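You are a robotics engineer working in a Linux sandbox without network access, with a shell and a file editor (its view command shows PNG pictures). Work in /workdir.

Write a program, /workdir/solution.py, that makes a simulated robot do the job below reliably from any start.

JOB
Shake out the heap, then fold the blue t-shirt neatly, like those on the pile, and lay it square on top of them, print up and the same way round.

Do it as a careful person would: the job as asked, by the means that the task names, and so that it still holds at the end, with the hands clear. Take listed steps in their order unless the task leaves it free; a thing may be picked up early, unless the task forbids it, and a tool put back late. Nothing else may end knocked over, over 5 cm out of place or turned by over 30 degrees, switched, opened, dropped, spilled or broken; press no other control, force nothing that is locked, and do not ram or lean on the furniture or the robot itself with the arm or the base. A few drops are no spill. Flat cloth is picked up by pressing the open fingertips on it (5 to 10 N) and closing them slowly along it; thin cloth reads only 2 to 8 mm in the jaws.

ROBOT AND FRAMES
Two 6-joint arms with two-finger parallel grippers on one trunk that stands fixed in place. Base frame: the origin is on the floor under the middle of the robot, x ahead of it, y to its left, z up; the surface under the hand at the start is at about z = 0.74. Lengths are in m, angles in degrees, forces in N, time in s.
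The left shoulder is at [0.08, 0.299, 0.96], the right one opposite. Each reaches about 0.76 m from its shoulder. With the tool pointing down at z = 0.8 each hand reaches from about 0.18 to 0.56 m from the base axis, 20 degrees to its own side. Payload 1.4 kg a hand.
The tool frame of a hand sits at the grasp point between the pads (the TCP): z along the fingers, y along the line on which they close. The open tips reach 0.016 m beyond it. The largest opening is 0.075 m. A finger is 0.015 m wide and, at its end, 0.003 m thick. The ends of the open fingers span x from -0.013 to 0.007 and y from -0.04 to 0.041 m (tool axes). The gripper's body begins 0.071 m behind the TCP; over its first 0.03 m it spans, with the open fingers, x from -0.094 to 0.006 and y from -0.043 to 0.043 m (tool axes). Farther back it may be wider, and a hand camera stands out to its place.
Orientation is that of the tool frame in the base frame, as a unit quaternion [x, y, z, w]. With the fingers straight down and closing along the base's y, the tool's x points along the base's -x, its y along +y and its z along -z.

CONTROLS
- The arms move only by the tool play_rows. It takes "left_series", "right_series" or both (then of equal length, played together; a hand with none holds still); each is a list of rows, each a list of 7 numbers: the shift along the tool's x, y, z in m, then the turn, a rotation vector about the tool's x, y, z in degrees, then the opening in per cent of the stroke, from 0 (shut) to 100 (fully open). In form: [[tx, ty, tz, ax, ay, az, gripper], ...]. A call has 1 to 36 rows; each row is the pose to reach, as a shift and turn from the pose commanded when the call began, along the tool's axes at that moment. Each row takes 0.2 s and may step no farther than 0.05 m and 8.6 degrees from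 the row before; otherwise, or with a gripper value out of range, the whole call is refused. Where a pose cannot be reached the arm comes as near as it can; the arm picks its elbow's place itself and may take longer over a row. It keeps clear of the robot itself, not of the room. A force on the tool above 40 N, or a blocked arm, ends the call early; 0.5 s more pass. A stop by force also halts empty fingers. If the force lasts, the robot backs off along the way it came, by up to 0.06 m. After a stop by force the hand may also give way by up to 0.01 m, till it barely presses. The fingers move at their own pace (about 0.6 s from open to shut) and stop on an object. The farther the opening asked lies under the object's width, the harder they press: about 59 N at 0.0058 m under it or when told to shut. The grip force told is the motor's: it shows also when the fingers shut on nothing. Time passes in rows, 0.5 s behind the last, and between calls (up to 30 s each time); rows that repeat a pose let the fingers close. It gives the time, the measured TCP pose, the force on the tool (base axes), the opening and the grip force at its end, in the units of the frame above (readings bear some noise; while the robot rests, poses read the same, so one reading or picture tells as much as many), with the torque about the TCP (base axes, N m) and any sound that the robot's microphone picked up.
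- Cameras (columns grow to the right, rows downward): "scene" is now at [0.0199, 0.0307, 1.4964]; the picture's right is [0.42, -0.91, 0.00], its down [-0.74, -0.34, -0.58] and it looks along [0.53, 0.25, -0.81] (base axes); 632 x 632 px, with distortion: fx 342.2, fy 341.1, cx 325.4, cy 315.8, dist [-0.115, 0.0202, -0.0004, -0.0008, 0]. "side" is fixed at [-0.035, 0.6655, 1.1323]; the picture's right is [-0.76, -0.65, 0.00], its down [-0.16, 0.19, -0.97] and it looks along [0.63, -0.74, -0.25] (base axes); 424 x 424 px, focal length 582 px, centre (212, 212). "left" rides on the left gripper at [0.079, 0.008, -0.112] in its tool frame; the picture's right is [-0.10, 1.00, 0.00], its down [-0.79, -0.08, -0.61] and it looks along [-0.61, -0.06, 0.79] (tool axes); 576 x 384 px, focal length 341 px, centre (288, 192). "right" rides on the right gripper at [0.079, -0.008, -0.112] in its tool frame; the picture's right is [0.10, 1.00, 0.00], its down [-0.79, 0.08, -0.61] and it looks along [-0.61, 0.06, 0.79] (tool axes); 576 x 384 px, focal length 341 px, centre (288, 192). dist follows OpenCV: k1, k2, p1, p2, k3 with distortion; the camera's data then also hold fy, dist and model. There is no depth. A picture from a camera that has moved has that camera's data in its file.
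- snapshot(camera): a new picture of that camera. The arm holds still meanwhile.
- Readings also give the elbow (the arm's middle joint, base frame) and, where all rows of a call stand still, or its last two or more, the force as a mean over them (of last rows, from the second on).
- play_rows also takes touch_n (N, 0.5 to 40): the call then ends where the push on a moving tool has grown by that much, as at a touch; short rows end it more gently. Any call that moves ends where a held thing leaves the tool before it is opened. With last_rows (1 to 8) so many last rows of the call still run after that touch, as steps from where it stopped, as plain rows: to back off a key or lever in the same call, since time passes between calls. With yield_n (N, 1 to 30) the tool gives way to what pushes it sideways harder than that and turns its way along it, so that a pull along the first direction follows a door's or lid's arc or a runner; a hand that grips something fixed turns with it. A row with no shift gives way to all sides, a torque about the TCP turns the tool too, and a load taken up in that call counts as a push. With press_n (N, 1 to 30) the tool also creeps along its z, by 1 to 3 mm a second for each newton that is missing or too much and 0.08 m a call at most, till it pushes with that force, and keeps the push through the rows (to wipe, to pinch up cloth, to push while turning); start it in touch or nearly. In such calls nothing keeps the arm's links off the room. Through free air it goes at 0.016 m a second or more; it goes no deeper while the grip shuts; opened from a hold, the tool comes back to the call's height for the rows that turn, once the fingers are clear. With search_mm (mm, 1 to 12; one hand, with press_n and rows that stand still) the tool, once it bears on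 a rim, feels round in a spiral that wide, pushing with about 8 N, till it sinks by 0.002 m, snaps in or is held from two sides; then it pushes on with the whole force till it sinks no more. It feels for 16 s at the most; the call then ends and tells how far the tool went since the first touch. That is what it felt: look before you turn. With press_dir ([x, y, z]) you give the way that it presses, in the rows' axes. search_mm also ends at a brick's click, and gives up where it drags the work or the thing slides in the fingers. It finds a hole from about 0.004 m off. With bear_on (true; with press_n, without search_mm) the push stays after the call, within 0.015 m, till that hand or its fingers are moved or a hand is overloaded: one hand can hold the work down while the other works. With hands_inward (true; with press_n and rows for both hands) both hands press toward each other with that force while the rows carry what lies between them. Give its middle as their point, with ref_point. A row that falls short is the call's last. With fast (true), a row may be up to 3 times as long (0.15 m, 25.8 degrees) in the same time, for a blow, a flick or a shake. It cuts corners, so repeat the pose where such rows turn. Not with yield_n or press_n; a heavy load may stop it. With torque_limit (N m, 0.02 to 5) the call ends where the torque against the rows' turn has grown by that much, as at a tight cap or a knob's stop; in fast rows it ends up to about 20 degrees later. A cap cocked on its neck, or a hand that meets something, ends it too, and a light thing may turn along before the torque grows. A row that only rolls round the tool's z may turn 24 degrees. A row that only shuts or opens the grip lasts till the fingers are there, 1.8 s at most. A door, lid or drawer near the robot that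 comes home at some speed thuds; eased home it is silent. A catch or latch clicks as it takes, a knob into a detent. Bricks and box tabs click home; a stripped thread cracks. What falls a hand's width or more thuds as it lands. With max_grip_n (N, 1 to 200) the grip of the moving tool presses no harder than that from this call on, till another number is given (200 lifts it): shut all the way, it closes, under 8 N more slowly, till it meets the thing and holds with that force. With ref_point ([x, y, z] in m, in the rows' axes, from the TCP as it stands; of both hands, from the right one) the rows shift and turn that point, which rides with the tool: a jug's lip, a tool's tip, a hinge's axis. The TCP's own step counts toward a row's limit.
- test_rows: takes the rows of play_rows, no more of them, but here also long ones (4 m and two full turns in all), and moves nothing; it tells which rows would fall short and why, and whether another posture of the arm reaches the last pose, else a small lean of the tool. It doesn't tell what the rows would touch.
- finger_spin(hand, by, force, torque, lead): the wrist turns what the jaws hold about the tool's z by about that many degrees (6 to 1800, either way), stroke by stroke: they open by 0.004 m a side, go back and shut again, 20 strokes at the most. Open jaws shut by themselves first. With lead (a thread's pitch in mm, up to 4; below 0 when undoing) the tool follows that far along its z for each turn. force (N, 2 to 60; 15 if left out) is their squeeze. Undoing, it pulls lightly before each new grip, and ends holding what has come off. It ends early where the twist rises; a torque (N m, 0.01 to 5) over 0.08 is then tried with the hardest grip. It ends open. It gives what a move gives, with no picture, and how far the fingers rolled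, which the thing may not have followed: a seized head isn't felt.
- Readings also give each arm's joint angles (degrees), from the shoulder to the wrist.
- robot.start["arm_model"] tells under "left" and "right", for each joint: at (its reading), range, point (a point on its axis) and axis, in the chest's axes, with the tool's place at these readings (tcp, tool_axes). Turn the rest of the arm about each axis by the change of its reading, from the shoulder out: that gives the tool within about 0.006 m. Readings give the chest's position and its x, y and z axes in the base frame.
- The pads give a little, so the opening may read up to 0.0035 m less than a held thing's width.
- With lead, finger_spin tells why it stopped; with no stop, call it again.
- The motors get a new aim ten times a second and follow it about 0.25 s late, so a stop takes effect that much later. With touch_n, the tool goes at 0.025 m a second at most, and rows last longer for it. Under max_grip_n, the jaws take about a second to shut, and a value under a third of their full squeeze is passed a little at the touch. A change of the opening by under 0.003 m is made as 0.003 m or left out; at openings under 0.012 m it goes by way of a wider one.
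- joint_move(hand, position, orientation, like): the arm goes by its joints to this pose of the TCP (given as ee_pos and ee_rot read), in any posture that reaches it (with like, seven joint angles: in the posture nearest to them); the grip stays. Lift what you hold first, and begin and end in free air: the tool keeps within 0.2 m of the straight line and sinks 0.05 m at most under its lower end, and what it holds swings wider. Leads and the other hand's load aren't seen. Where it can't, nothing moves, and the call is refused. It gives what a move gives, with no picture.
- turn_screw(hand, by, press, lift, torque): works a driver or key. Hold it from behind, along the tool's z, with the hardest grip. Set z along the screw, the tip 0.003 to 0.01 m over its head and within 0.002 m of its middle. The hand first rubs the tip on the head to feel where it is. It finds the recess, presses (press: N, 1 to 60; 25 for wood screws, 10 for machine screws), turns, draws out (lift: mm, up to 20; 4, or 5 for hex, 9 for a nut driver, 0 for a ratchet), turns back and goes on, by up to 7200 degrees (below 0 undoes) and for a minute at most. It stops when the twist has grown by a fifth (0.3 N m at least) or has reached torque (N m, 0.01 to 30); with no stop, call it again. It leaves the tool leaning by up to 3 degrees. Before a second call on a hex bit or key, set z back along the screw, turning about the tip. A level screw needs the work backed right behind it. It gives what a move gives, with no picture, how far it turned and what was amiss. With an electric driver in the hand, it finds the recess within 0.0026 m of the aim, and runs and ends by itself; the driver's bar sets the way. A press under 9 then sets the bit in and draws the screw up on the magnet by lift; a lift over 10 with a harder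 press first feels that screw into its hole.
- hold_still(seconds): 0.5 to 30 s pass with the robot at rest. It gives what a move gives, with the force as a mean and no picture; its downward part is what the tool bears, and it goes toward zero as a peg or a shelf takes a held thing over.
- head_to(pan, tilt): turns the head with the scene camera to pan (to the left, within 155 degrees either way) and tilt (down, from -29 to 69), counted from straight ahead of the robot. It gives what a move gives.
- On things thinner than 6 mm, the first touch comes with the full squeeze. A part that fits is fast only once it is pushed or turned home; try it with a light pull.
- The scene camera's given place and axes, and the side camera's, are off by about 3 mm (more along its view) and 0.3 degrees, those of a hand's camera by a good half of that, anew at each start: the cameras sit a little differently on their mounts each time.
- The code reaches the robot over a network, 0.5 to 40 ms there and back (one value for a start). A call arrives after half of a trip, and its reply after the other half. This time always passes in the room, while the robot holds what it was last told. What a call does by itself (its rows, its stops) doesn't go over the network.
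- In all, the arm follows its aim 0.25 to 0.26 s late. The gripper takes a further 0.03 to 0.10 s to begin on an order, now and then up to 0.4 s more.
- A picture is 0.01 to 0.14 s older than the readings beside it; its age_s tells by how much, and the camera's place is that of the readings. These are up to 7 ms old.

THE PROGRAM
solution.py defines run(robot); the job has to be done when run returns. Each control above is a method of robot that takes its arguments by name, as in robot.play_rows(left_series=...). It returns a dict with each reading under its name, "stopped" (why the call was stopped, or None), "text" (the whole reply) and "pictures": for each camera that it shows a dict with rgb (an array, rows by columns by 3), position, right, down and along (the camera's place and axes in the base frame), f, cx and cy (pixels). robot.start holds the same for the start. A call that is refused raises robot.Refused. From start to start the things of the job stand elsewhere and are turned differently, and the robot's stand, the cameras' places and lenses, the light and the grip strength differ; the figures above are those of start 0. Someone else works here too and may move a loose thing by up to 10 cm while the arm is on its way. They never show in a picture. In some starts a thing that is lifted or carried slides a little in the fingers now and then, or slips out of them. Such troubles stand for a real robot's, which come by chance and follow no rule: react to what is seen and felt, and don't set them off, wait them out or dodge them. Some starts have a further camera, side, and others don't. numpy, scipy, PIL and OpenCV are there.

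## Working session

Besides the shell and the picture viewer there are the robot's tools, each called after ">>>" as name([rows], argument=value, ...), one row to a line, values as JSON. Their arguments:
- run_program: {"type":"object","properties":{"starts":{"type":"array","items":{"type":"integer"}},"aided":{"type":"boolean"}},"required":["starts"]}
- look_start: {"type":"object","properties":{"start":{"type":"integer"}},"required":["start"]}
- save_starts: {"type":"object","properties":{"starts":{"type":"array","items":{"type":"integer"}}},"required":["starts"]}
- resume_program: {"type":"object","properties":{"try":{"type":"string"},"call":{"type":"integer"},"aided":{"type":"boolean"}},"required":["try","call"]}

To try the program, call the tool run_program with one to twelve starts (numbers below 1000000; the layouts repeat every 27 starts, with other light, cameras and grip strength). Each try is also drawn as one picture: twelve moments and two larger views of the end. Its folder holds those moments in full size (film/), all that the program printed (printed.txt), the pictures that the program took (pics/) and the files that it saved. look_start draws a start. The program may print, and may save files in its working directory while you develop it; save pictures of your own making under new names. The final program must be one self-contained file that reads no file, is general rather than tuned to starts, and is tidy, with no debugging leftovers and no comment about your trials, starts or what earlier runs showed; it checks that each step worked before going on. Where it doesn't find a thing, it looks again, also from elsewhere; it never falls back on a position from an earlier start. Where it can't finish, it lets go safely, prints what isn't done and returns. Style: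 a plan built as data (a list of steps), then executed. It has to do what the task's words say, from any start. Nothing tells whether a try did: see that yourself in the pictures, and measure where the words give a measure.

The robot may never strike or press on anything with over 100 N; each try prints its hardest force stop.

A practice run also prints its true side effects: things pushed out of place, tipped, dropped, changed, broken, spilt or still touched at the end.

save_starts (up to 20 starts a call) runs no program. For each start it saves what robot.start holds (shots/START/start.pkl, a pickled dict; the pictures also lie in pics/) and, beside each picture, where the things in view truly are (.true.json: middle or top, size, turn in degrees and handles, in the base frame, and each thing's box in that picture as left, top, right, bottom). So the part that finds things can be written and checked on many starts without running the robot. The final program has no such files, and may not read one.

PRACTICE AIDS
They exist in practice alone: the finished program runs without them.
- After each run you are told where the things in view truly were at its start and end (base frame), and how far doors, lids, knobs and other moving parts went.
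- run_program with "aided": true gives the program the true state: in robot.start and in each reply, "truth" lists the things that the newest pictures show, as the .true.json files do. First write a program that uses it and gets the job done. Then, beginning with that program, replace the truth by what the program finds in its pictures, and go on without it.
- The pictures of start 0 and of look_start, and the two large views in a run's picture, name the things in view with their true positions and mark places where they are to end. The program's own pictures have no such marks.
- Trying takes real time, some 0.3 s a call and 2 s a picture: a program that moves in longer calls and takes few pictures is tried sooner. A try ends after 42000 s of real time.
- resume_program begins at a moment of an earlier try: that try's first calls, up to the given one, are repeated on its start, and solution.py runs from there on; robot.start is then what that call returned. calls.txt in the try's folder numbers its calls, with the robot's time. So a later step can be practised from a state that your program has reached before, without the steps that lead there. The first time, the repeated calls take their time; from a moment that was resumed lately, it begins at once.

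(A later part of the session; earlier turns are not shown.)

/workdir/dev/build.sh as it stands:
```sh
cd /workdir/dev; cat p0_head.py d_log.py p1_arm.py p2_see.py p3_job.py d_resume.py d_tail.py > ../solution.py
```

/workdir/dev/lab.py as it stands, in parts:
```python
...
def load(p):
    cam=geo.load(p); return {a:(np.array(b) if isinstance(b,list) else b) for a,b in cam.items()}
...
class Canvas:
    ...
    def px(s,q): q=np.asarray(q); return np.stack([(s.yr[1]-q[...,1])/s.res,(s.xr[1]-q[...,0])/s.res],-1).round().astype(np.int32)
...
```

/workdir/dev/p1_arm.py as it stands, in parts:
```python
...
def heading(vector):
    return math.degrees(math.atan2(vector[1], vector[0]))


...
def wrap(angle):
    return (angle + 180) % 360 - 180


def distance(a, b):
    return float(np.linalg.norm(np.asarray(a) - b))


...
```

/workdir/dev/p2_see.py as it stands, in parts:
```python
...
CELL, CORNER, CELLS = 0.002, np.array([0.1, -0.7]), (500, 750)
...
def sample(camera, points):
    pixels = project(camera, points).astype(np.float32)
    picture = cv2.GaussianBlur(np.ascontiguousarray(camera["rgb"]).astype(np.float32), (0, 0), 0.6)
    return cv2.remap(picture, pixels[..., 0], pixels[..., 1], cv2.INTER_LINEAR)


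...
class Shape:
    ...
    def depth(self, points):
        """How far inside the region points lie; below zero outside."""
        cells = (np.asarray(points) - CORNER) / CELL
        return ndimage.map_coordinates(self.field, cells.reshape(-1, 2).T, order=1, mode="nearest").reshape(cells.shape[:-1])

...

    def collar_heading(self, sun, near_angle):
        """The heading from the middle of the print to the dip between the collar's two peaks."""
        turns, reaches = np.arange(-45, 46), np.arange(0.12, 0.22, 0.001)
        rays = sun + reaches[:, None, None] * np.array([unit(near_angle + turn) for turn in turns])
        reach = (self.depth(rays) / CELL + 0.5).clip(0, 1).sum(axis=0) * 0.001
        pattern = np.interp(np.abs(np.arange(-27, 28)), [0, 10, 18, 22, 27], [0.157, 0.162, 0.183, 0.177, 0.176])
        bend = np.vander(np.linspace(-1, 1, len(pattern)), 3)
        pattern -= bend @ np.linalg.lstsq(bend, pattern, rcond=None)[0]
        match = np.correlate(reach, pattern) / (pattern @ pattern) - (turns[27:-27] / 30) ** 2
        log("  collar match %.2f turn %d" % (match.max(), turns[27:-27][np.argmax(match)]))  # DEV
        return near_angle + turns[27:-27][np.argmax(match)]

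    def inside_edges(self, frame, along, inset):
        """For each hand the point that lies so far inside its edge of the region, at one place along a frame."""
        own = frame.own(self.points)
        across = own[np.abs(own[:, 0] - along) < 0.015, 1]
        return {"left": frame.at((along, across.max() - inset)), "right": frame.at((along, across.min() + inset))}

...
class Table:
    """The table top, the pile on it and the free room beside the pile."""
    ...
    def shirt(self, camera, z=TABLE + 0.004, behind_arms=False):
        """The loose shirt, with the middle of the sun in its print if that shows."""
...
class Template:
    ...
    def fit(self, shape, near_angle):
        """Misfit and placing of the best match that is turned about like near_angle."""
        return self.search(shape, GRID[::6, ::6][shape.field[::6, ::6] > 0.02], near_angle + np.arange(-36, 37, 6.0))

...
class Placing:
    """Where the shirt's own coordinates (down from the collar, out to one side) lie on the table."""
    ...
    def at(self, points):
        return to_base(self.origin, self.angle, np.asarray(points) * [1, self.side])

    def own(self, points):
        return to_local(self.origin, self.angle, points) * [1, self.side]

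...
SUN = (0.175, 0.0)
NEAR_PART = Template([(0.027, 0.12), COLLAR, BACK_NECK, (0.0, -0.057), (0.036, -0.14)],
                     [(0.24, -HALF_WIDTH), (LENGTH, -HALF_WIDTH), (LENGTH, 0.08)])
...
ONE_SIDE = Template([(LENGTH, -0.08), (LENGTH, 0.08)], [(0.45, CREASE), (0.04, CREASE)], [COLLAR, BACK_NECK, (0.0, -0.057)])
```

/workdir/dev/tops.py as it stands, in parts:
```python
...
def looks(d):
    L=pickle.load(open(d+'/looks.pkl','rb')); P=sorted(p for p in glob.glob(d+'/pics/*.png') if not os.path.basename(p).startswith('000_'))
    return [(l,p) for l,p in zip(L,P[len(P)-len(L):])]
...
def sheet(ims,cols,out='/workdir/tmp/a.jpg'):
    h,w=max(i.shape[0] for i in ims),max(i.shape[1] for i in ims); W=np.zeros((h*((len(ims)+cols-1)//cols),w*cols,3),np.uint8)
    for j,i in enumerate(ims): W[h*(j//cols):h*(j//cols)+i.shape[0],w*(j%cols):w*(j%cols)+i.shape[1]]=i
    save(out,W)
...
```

```bash
cd /workdir && sed -n 1,40p dev/tops.py | cut -c1-200; sed -n 1,14p dev/fin.py | cut -c1-220; ls keep | tr '\n' ' '
```

```text
import sys,glob,pickle,os,re
sys.path.insert(0,'/workdir/dev')
from geo import *
def looks(d):
    L=pickle.load(open(d+'/looks.pkl','rb')); P=sorted(p for p in glob.glob(d+'/pics/*.png') if not os.path.basename(p).startswith('000_'))
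    return [(l,p) for l,p in zip(L,P[len(P)-len(L):])]
def tile(d,l,p,res=0.0024,xr=(0.14,0.86),yr=(-0.22,0.62),marks=True):
    im=top(load(p),xr=xr,yr=yr,res=res,grid=False,z=0.745)
    px=lambda q:(int((yr[1]-q[1])/res),int((xr[1]-q[0])/res))
    t=[t for t in (l['truth'] or []) if t['name']=='blue t-shirt']
    if t and marks and 'own_corners' in t[0]:
        for q,c in zip(t[0]['own_corners']+[t[0]['neck']],[(255,0,0),(255,128,0),(0,255,255),(255,255,255),(255,0,255)]): cv2.circle(im,px(q),3,c,-1)
    cv2.putText(im,f"{d.split('start')[-1]} #{l['n']} {l['tag']}",(3,14),0,0.5,(255,255,0),1,cv2.LINE_AA)
    return im
def sheet(ims,cols,out='/workdir/tmp/a.jpg'):
    h,w=max(i.shape[0] for i in ims),max(i.shape[1] for i in ims); W=np.zeros((h*((len(ims)+cols-1)//cols),w*cols,3),np.uint8)
    for j,i in enumerate(ims): W[h*(j//cols):h*(j//cols)+i.shape[0],w*(j%cols):w*(j%cols)+i.shape[1]]=i
    save(out,W)
def rundirs(pat): return sorted(glob.glob('/workdir/runs/'+pat+'*'),key=lambda d:[int(x) for x in re.findall(r'\d+',d)])
if __name__=='__main__':
    res=float(sys.argv[4]) if len(sys.argv)>4 else 0.0028
    ims=[tile(d,l,p,res) for d in rundirs(sys.argv[1]) for l,p in looks(d) if re.fullmatch(sys.argv[2],l['tag']) and 'scene' in p]
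    sheet(ims,int(sys.argv[3]))
"""fin.py RUN starts : zoomed strip / hanging / final views"""
exec(open('/workdir/dev/lab.py').read())
def crop(cam,c,half=0.22,size=330):
    u=project(cam,np.array(c)); d=(np.array(c)-cam['position'])@cam['along']; r=half*cam['f']/d
    M=np.array([[size/2/r,0,size/2-u[0]*size/2/r],[0,size/2/r,size/2-u[1]*size/2/r]])
    return cv2.warpAffine(cam['rgb'],M,(size,size),flags=cv2.INTER_CUBIC),M
def pile_truth(d):
    for l,p in looks(d):
        for t in l['truth'] or []:
            if t['name']=='folded blue t-shirt' and t['centre'][2]>0.775: return np.array(t['centre'][:2]),(t['yaw']+180)%180-90
    m=re.findall(r'pile \(array\(\[(.*),(.*)\]\), (.*)\)',open(d+'/log.txt').read())[-1]; return np.array([float(m[0]),float(m[1])]),float(m[2])
if __name__=='__main__':
    ims=[]; tags=sys.argv[2].split(',')
    for s in sys.argv[3:]:
017_start0 017_start1 017_start10 017_start11 017_start13 017_start2 017_start3 017_start4 017_start5 017_start6 017_start7 017_start8 018_start0 019_start0 020_start0 021_start0 022_start0 023_start0 024_start0 025_start0 026_start0 027_start108 027_start109 027_start110 027_start111 027_start112 027_start113 027_start114 027_start116 027_start121 027_start123 027_start124 027_start129 survey 
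```

```bash
cd /workdir && cat dev/lab.py | cut -c1-200; python3 - <<'E'
p='dev/p2_see.py'; s=open(p).read()
a=s.index("    def collar_heading(self"); b=s.index("    def inside_edges(self")
s=s[:a]+'''    def collar(self, frame):
        """The dip between the collar's two peaks near a frame's origin, and the share of their outline that shows."""
        outs, downs = np.arange(-0.12, 0.121, 0.002), np.arange(-0.05, 0.08, 0.001)
        top = downs[-1] - 0.001 * (self.depth(frame.at(np.stack(np.meshgrid(downs, outs), axis=-1))) / CELL + 0.5).clip(0, 1).sum(axis=1)
        pattern = np.interp(np.abs(outs[22:-22]), [0, 0.028, 0.057, 0.066, 0.076], [0.02, 0.016, 0, 0.009, 0.014])
        bend = np.vander(outs[22:-22], 3)
        pattern -= bend @ np.linalg.lstsq(bend, pattern, rcond=None)[0]
        match = np.correlate(top, pattern, "same") / (pattern @ pattern) - (outs / 0.07) ** 2
        best = int(np.argmax(np.where(np.abs(outs) < 0.043, match, -9)))
        return frame.at((top[best], outs[best])), match[best]

'''+s[b:]
open(p,'w').write(s)
E
cat > dev/col.py <<'E'
exec(open('/workdir/dev/lab.py').read())
ims=[]
def rect(cam,fr,z=0.745,res=0.0016,d=(-0.05,0.26),o=(-0.3,0.24)):
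    D,O=np.meshgrid(np.arange(*d,res),np.arange(*o,res),indexing='ij'); P=fr.at(np.stack([D,O],-1))
    im=np.clip(sample(cam,np.dstack([P,np.full(D.shape,z)]))*1.4,0,255).astype(np.uint8)
    return im,lambda q:tuple(int(v) for v in ((fr.own(np.array(q[:2]))-[d[0],o[0]])/res)[::-1])
if __name__=='__main__':
  for d in sum((sorted(glob.glob('/workdir/keep/%s_*'%r)) for r in sys.argv[2:]),[]):
    T=None
    for l,p in looks(d):
        if l['tag']=='survey':
            T=Table(load(p))
        if l['tag']!=sys.argv[1]: continue
        cam=load(p); sh=T.shirt(cam); t=[t for t in l['truth'] if t['name']=='blue t-shirt'][0]
        H=np.array(t['own_corners'])[:2,:2]; ang=heading(H.mean(0)-t['neck'][:2])
        if sys.argv[1]=='flat':
            if sh.sun_area<0.005: continue
            m,fr=NEAR_PART.fit(sh,ang)
        else: m,fr=ONE_SIDE.fit(sh,ang)
        c,match=sh.collar(fr); im,px=rect(cam,fr)
        cv2.circle(im,px(t['neck']),3,(255,0,255),-1); cv2.circle(im,px(c),4,(255,255,0),1)
        if sys.argv[1]=='flat':
            ch=Placing(sh.sun,heading(sh.sun-c)); q=ch.at((0.028-SUN[0],-0.11)); cv2.circle(im,px(q),4,(255,0,0),1)
            txt=f"d{1000*distance(c,sh.sun):.0f} a{wrap(ch.angle-fr.angle):.0f} in{1000*sh.depth(q):.0f}"
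        else:
            e=[fr.own(sh.inside_edges(fr,a,0)['left'])[1]-fr.own(c)[1] for a in (0.06,0.12,0.25,0.41)]; txt='e'+' '.join('%.0f'%(1000*v) for v in e)+' A%.3f'%sh.area
        cv2.putText(im,f"{d[14:17]}/{d.split('start')[-1]}#{l['n']} m{m*1000:.1f} c{match:.2f}",(3,im.shape[0]-22),0,0.5,(255,128,128),1,cv2.LINE_AA); cv2.putText(im,txt,(3,im.shape[0]-5),0,0.5,(255,128,128),1,cv2.LINE_AA); ims.append(im)
  sheet(ims,5)
E
sh dev/build.sh; python3 dev/col.py flat 017 027; cp tmp/a.jpg tmp/b.jpg; python3 dev/col.py "one side" 021 024 025 027; python3 -c "
import cv2,numpy as np
a,b=cv2.imread('tmp/b.jpg'),cv2.imread('tmp/a.jpg'); cv2.imwrite('tmp/a.jpg',np.vstack([a,b]))"
```

```text
import sys,time; sys.path.insert(0,'/workdir/dev')
from tops import looks,sheet,rundirs,glob,pickle,os,re
import geo
def load(p):
    cam=geo.load(p); return {a:(np.array(b) if isinstance(b,list) else b) for a,b in cam.items()}
exec(''.join(open('/workdir/dev/'+f).read() for f in ('p0_head.py','p1_arm.py','p2_see.py')))
def log(*a): LAST[:]=a
LAST=[]
np.set_printoptions(precision=3,suppress=True,linewidth=200)
class Canvas:
    def __init__(s,cam,xr=(0.14,0.86),yr=(-0.22,0.62),res=0.0026,z=0.744,text=''):
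        s.im=geo.top(cam,xr=xr,yr=yr,res=res,grid=False,z=z); s.xr,s.yr,s.res=xr,yr,res; s.row=14
        if text: s.text(text)
    def px(s,q): q=np.asarray(q); return np.stack([(s.yr[1]-q[...,1])/s.res,(s.xr[1]-q[...,0])/s.res],-1).round().astype(np.int32)
    def line(s,Q,c,closed=False): cv2.polylines(s.im,[s.px(Q)],closed,c,1,cv2.LINE_AA)
    def dot(s,q,c,r=3): cv2.circle(s.im,tuple(map(int,s.px(np.asarray(q)[:2]))),r,c,-1)
    def text(s,t,c=(255,255,0)): cv2.putText(s.im,t,(3,s.row),0,0.45,c,1,cv2.LINE_AA); s.row+=15
    def truth(s,l):
        t=[t for t in (l['truth'] or []) if t['name']=='blue t-shirt']
        if t:
            for q,c in zip(t[0]['own_corners']+[t[0]['neck']],[(255,0,0),(255,128,0),(0,255,255),(255,255,255),(255,0,255)]): s.dot(q,c)
```

View /workdir/tmp/a.jpg

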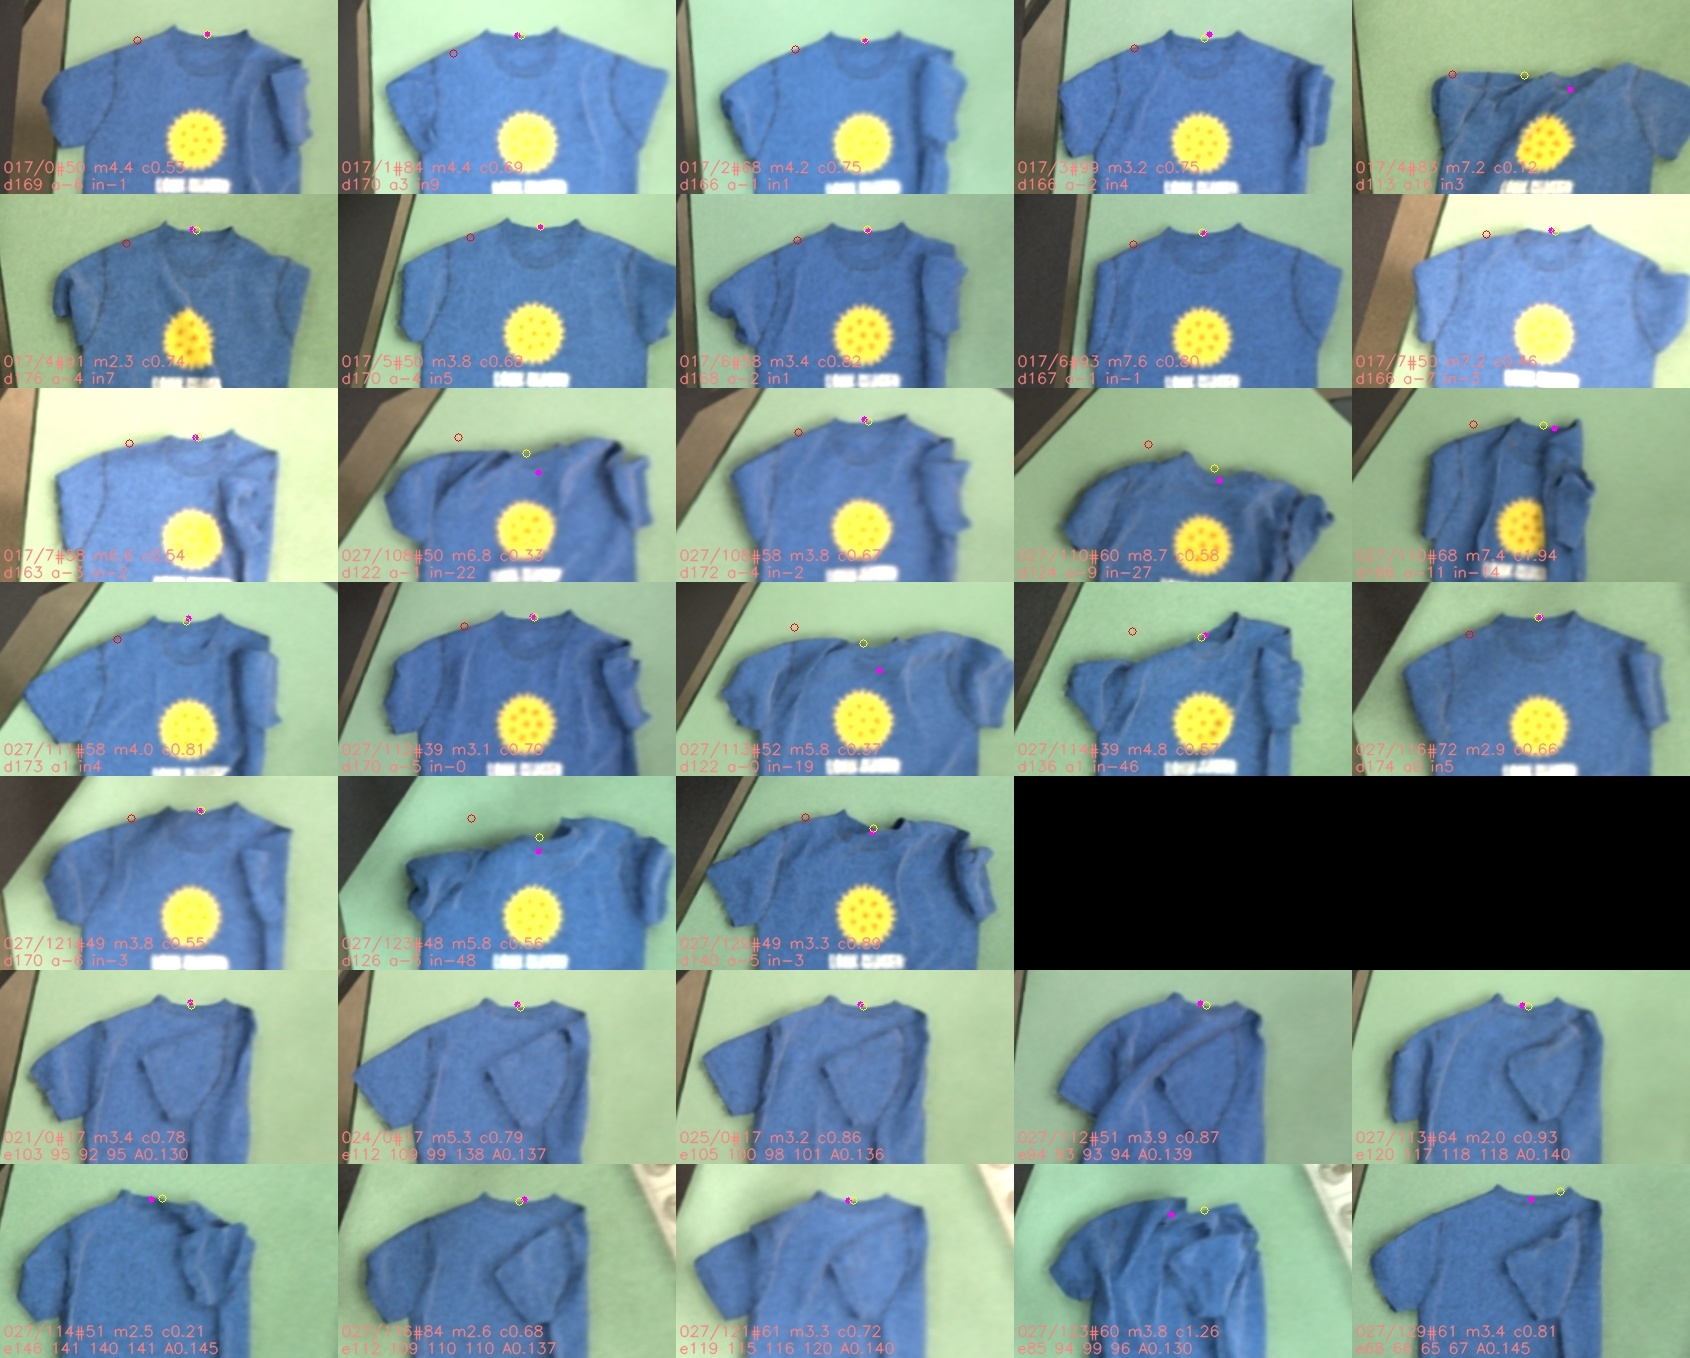

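```bash
cd /workdir; ls dev; wc -l dev/p*.py dev/d_*.py; cat dev/p0_head.py dev/p1_arm.py
```

```text
all.py
brief.sh
build.sh
buildx.sh
chain.py
col.py
d_exp1.py
d_exp2.py
d_log.py
d_resume.py
d_tail.py
e1.py
e2.py
e3.py
e4.py
e5.py
fin.py
geo.py
grid.py
hands.py
ik.py
keep.sh
kin.py
lab.py
lib0.py
mock.py
mock2.py
mont.py
p0_head.py
p1_026_old.py
p1_arm.py
p1_five_old.py
p1_old.py
p2_old.py
p2_see.py
p3_017_old.py
p3_018_old.py
p3_020_old.py
p3_022_old.py
p3_026_old.py
p3_flap_old.py
p3_job.py
p3_shoulder_old.py
p3_side_old.py
piles.pkl
pinches.py
seq.py
short.sh
sights.py
tops.py
vis0.py
x_swing.py
    15 dev/p0_head.py
   250 dev/p1_026_old.py
   243 dev/p1_arm.py
   235 dev/p1_five_old.py
   190 dev/p1_old.py
   264 dev/p2_old.py
   332 dev/p2_see.py
   419 dev/p3_017_old.py
   414 dev/p3_018_old.py
   432 dev/p3_020_old.py
   506 dev/p3_022_old.py
   566 dev/p3_026_old.py
   425 dev/p3_flap_old.py
   574 dev/p3_job.py
   382 dev/p3_shoulder_old.py
   406 dev/p3_side_old.py
    21 dev/pinches.py
    25 dev/d_exp1.py
    26 dev/d_exp2.py
    36 dev/d_log.py
     9 dev/d_resume.py
     8 dev/d_tail.py
  5778 total
import itertools
import math

import cv2
import numpy as np
from scipy import ndimage
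from scipy.optimize import least_squares
from scipy.spatial.distance import cdist
from scipy.spatial.transform import Rotation

TABLE, PILE_TOP = 0.74, 0.793
FOLDED, BOARD = np.array([0.244, 0.215]), np.array([0.30, 0.25])
HANDS = ("left", "right")


class Trouble(Exception):
    """A step did not work out."""


def heading(vector):
    return math.degrees(math.atan2(vector[1], vector[0]))


def unit(angle):
    return np.array([math.cos(math.radians(angle)), math.sin(math.radians(angle))])


def wrap(angle):
    return (angle + 180) % 360 - 180


def distance(a, b):
    return float(np.linalg.norm(np.asarray(a) - b))


def to_base(origin, angle, points):
    """Points given along and to the left of a heading, in the base frame."""
    return origin + np.asarray(points) @ np.array([unit(angle), unit(angle + 90)])


def to_local(origin, angle, points):
    return (np.asarray(points) - origin) @ np.array([unit(angle), unit(angle + 90)]).T


# ---------------------------------------------------------------- arm geometry
# A pose is (x, y, z, yaw, tilt, bank): the fingertips are at x, y, z and pinch a ridge that runs along the heading yaw.
# The fingers lean from straight down by tilt toward that heading, and by bank about the ridge to its left.

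SHOULDER = {"left": np.array([0.06, 0.3, 0.96]), "right": np.array([0.06, -0.3, 0.96])}
UPPER_ARM, FOREARM, FOREARM_BEND = 0.264, math.hypot(0.245, 0.06), math.atan2(0.06, 0.245)
JOINT_LOW, JOINT_HIGH = np.array([-140, -60, 6, -82, 10, -110]), np.array([140, 110, 164, 82, 170, 110])
PLATE_LOW, PLATE_HIGH = np.array([-0.3, -0.42, 0.765]), np.array([0.157, 0.42, 0.842])
HAND_POINTS = np.array([[0, 0, -0.016], [-0.02, 0, -0.061], [-0.042, 0, -0.106], [-0.044, 0, -0.146], [0.079, 0, -0.128]])
RADII_AT_PLATE = np.array([0.04] * 4 + [0.069] * 2 + [0.033, 0.059, 0.059, 0.068, 0.058])
RADII_AT_PILE = np.array([0.04] * 6 + [-1, 0.018, 0.043, 0.044, 0.034])
RADII_AT_ARM = np.array([0.075, 0.051, 0.051, 0.051, 0.03, 0.064, 0.025, 0.028, 0.039, 0.044, 0.008])
PINCH_REACH, FINGERTIP, ARM_GAP = 0.675, 0.016, 0.035


def tool_axes(poses):
    return Rotation.from_euler("ZXY", poses[..., [3, 5, 4]] * [1, 1, -1] + [0, 0, 180], degrees=True).as_matrix()


def tool_frame(pose):
    """Place and axes of the tool frame at a pose."""
    axes = tool_axes(pose)
    return pose[:3] - FINGERTIP * axes[:, 2], axes


def turn_between(a, b):
    """The most that the tool turns while its angles change evenly from one pose to another."""
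    yaw, tilt, bank = (b - a)[3:6]
    return math.sqrt(yaw**2 + tilt**2 + bank**2 + max(0, *(-2 * yaw * tilt * math.sin(math.radians(pose[5])) for pose in (a, b))))


def solve_arm(hand, poses):
    """Joint angles, spare reach, and points along the forearm and hand."""
    axes = tool_axes(poses)
    x, y, z = np.moveaxis(axes, -1, 0)
    wrist = poses[:, :3] - 0.1823 * z - 0.044 * x - SHOULDER[hand]
    swing = np.arctan2(wrist[:, 1], wrist[:, 0])
    out, up = np.stack([np.cos(swing), np.sin(swing), 0 * swing], axis=-1), np.array([0.0, 0.0, 1.0])
    aside = np.arcsin(np.clip(z[:, 1] * out[:, 0] - z[:, 0] * out[:, 1], -1, 1))
    pitch = np.arctan2(-z[:, 2], (z * out).sum(axis=1))
    r, h = (wrist * out).sum(axis=1) - 0.02 - 0.074 * np.cos(pitch), wrist[:, 2] + 0.074 * np.sin(pitch)
    d = np.clip(np.hypot(r, h), 0.02, UPPER_ARM + FOREARM - 1e-6)
    upper = np.arctan2(h, r) + np.arccos((UPPER_ARM**2 + d * d - FOREARM**2) / (2 * UPPER_ARM * d))
    fore = upper - np.arccos((d * d - UPPER_ARM**2 - FOREARM**2) / (2 * UPPER_ARM * FOREARM)) - FOREARM_BEND
    level = -out * np.sin(pitch)[:, None] - up * np.cos(pitch)[:, None]
    roll = np.arctan2(-(y * level).sum(axis=1), (x * level).sum(axis=1))
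    joints = np.degrees(np.stack([swing, np.pi / 2 - upper, upper - fore, pitch + fore, np.pi / 2 + aside, roll], axis=-1))
    elbow = out * (0.02 + UPPER_ARM * np.cos(upper))[:, None] + up * UPPER_ARM * np.sin(upper)[:, None]
    forearm_end = out * (r + 0.02)[:, None] + up * h[:, None]
    arm = np.stack([elbow + t * (forearm_end - elbow) for t in (0, 0.25, 0.5, 0.75, 1)] + [wrist], axis=1)
    points = np.concatenate([SHOULDER[hand] + arm, poses[:, None, :3] + np.einsum("kj,nij->nki", HAND_POINTS, axes)], axis=1)
    return joints, UPPER_ARM + FOREARM - np.hypot(r, h), points


def arm_gaps(left_poses, right_poses):
    """The gap between the arms for each left pose (rows) with each right pose (columns)."""
    left, right = solve_arm("left", left_poses)[2], solve_arm("right", right_poses)[2]
    gaps = cdist(left.reshape(-1, 3), right.reshape(-1, 3)).reshape(*left.shape[:2], *right.shape[:2])
    return (gaps - RADII_AT_ARM[:, None, None] - RADII_AT_ARM).min(axis=(1, 3))


TURNS = np.array(sorted(((0, 0, 0, yaw, tilt, 0) for yaw in range(-120, 121, 6) for tilt in range(-120, 121, 3)), key=np.linalg.norm), float)
BANKED_TURNS = np.array(sorted(itertools.product([0], [0], [0, 0.015, 0.03], *[range(-60, 61, 6)] * 3), key=lambda turn: math.hypot(1200 * turn[2], *turn[3:])))


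def facing(hand, point, z, tilt=8.0, yaw=None):
    """A pose over a point with the hand facing away from its shoulder, or turned from there toward yaw."""
    away = heading(np.asarray(point[:2]) - SHOULDER[hand][:2])
    return np.array([point[0], point[1], z, away + (0 if yaw is None else np.clip(yaw - away, -95, 95)), tilt, 0])


# ---------------------------------------------------------------- moving

class Arms:
    """Plays paths of poses and keeps track of what each hand was last told."""

    def __init__(self, robot):
        self.robot, self.reading = robot, robot.start
        self.pose, self.frame, self.unsure, self.pile, self.pile_top = {}, {}, set(), None, PILE_TOP
        self.opening = {hand: 100.0 if self.width(hand) > 0.01 else 0.0 for hand in HANDS}
        for hand in HANDS:
            self.adopt_reading(hand)

    def position(self, hand):
        return self.reading[hand + "_ee_pos"] + Rotation.from_quat(self.reading[hand + "_ee_rot"]).apply([0, 0, FINGERTIP])

    def width(self, hand):
        return self.reading[hand + "_gripper_width"]

    def holds(self, hand):
        return self.opening[hand] < 10 and self.width(hand) > 0.0007

    def adopt_reading(self, hand):
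        turn = Rotation.from_quat(self.reading[hand + "_ee_rot"])
        yaw, bank, pitch = turn.as_euler("ZXY", degrees=True)
        self.pose[hand] = np.array([*self.position(hand), yaw, wrap(180 - pitch), bank])
        self.frame[hand] = (np.array(self.reading[hand + "_ee_pos"]), turn.as_matrix())
        self.unsure.add(hand)

    def anchor(self, hand):
        """Tells a hand its pose outright, so that later shifts start from a known place."""
        place, axes = self.frame[hand]
        self.reading = self.robot.joint_move(hand=hand, position=place.tolist(), orientation=Rotation.from_matrix(axes).as_quat().tolist())
        self.unsure.discard(hand)

    def allowed(self, hand, poses):
        """Which poses are in reach and keep the hand off table, pile, base plate and its own shoulder."""
        joints, spare, points = solve_arm(hand, poses)
        to_plate = np.linalg.norm(points - np.clip(points, PLATE_LOW, PLATE_HIGH), axis=-1) - RADII_AT_PLATE
        heights = points[..., 2] + np.maximum(TABLE - poses[:, 2:3], 0)
        beside_pile = np.linalg.norm((np.abs(to_local(*self.pile, points[..., :2])) - FOLDED / 2).clip(0), axis=-1) if self.pile else 1
        to_pile = np.hypot(beside_pile, (heights - self.pile_top).clip(0)) - RADII_AT_PILE
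        return ((spare > 0.006) & (np.abs(poses[:, 4] - 55) < 71) & (np.abs(poses[:, 5]) < 85) & np.all((joints > JOINT_LOW) & (joints < JOINT_HIGH), axis=1)
                & (to_plate.min(axis=1) > 0.008) & (to_pile.min(axis=1) > 0) & (heights[:, -1] > TABLE + 0.038)
                & (np.linalg.norm(points[:, 4:] - SHOULDER[hand], axis=-1).min(axis=1) > 0.12))

    def near_poses(self, hand, pose, count):
        """Some allowed poses at this place, the least turned first; if there are none, at the nearest place with some."""
        pose, turns = np.array(pose, float), BANKED_TURNS if abs(pose[5]) > 5 else TURNS
        for _ in range(40):
            options = np.empty((0, 6))
            for some in np.split(turns, [200, 1000]):
                options = np.vstack([options, (pose + some)[self.allowed(hand, pose + some)]])
                if len(options) >= count:
                    break
            if len(options):
                return options[:count]
            away = pose[:2] - SHOULDER[hand][:2]
            pose[:2] += 0.006 * (-away / np.linalg.norm(away) if np.linalg.norm(away) > 0.5 else unit(0))
        raise Trouble(f"the {hand} hand cannot reach its place")

    def resolved(self, wishes):
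        """Allowed poses near the wished ones that keep the arms apart, and the gap between the arms."""
        poses = {hand: np.array(wishes.get(hand, self.pose[hand]), float)[None] for hand in HANDS}
        if all(self.allowed(hand, poses[hand])[0] for hand in wishes) and arm_gaps(*poses.values()) > ARM_GAP:
            return {hand: poses[hand][0] for hand in wishes}, ARM_GAP
        for count, stride in ((6, 1), (60, 1), (300, 5)):
            left, right = (self.near_poses(hand, poses[hand][0], count)[::stride] if hand in wishes else poses[hand] for hand in HANDS)
            gaps = arm_gaps(left, right)
            if gaps.max() > ARM_GAP:
                break
        turned = [np.linalg.norm((some - poses[hand])[:, 3:], axis=1) for hand, some in zip(HANDS, (left, right))]
        cost = np.hypot(turned[0][:, None], turned[1]) + 3000 * np.maximum(ARM_GAP - gaps, 0)
        i, j = np.unravel_index(np.argmin(cost), cost.shape)
        return {hand: pose for hand, pose in zip(HANDS, (left[i], right[j])) if hand in wishes}, gaps[i, j]

    def rows_through(self, paths, step, turn):
        """Pose and opening of each hand, row by row, along waypoints (pose, opening); None keeps what was."""
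        def needed(a, b):
            return max(1, *(math.ceil(max(distance(a[hand][:3], b[hand][:3]) / step, turn_between(a[hand], b[hand]) / turn) - 0.03)
                            for hand in a))

        def settled(row):
            poses = self.resolved({hand: state[:6] for hand, state in row.items()})[0]
            return {hand: np.append(poses[hand], row[hand][6]) for hand in row}

        def between(a, b, count):
            return [{hand: a[hand] + (b[hand] - a[hand]) * k / count for hand in a} for k in range(1, count + 1)]

        rows = [{hand: np.append(self.pose[hand], self.opening[hand]) for hand in paths}]
        for waypoint in zip(*paths.values()):
            goal = {hand: np.append(rows[-1][hand][:6] if pose is None else pose, rows[-1][hand][6] if opening is None else opening)
                    for hand, (pose, opening) in zip(paths, waypoint)}
            if all(pose is None for pose, _ in waypoint):
                rows.append(goal)
                continue
            goal = settled(goal)
            for row in [settled(row) for row in between(rows[-1], goal, needed(rows[-1], goal))[:-1]] + [goal]:
                rows += between(rows[-1], row, needed(rows[-1], row))
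        return rows[1:]

    def play(self, paths, speed=0.225):
        """Moves the named hands together through their waypoints."""
        fast = speed > 0.24
        rows = self.rows_through(paths, speed * 0.2, min(24.0, 34 * speed) if fast else 8.0)
        shortfalls = 0
        while rows:
            played = self.play_rows(rows[:36], fast)
            rows = rows[played:]
            if self.reading["stopped"]:
                raise Trouble(self.reading["stopped"])
            if "out of reach" in self.reading["text"]:
                shortfalls += 1
                if shortfalls > 4:
                    raise Trouble("an arm keeps falling short of its path")
                if rows:
                    rows[:1] = self.rows_through({hand: [(state[:6], state[6])] for hand, state in rows[0].items()},
                                                 speed * 0.2, 8.0)

    def play_rows(self, rows, fast):
        """Plays rows in one call and returns how many of them were played."""
        series = {}
        for hand in rows[0]:
            origin, axes = self.frame[hand]
            series[hand + "_series"] = [
                [*((tool_frame(row[hand])[0] - origin) @ axes).tolist(),
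                 *Rotation.from_matrix(axes.T @ tool_axes(row[hand])).as_rotvec(degrees=True).tolist(),
                 float(np.clip(row[hand][6], 0, 100))] for row in rows]
        self.reading = self.robot.play_rows(**series, fast=fast)
        cut_short = self.reading["stopped"] or "out of reach" in self.reading["text"]
        last = len(rows) - 1
        if cut_short:
            last = int(np.argmin([sum(distance(row[hand][:3], self.position(hand)) for hand in row) for row in rows]))
        for hand, state in rows[last].items():
            self.pose[hand], self.opening[hand], self.frame[hand] = state[:6].copy(), state[6], tool_frame(state)
        log_move(self, rows[0], rows)  # DEV
        if cut_short:
            for hand in rows[0]:
                self.adopt_reading(hand)
        return last + 1

    def shifted(self, hand, up=0.0, back=0.0):
        """The hand's pose, raised and drawn back along the fingers."""
        return self.pose[hand] + [*([0, 0, up] - back * tool_axes(self.pose[hand])[:, 2]), 0, 0, 0]
```

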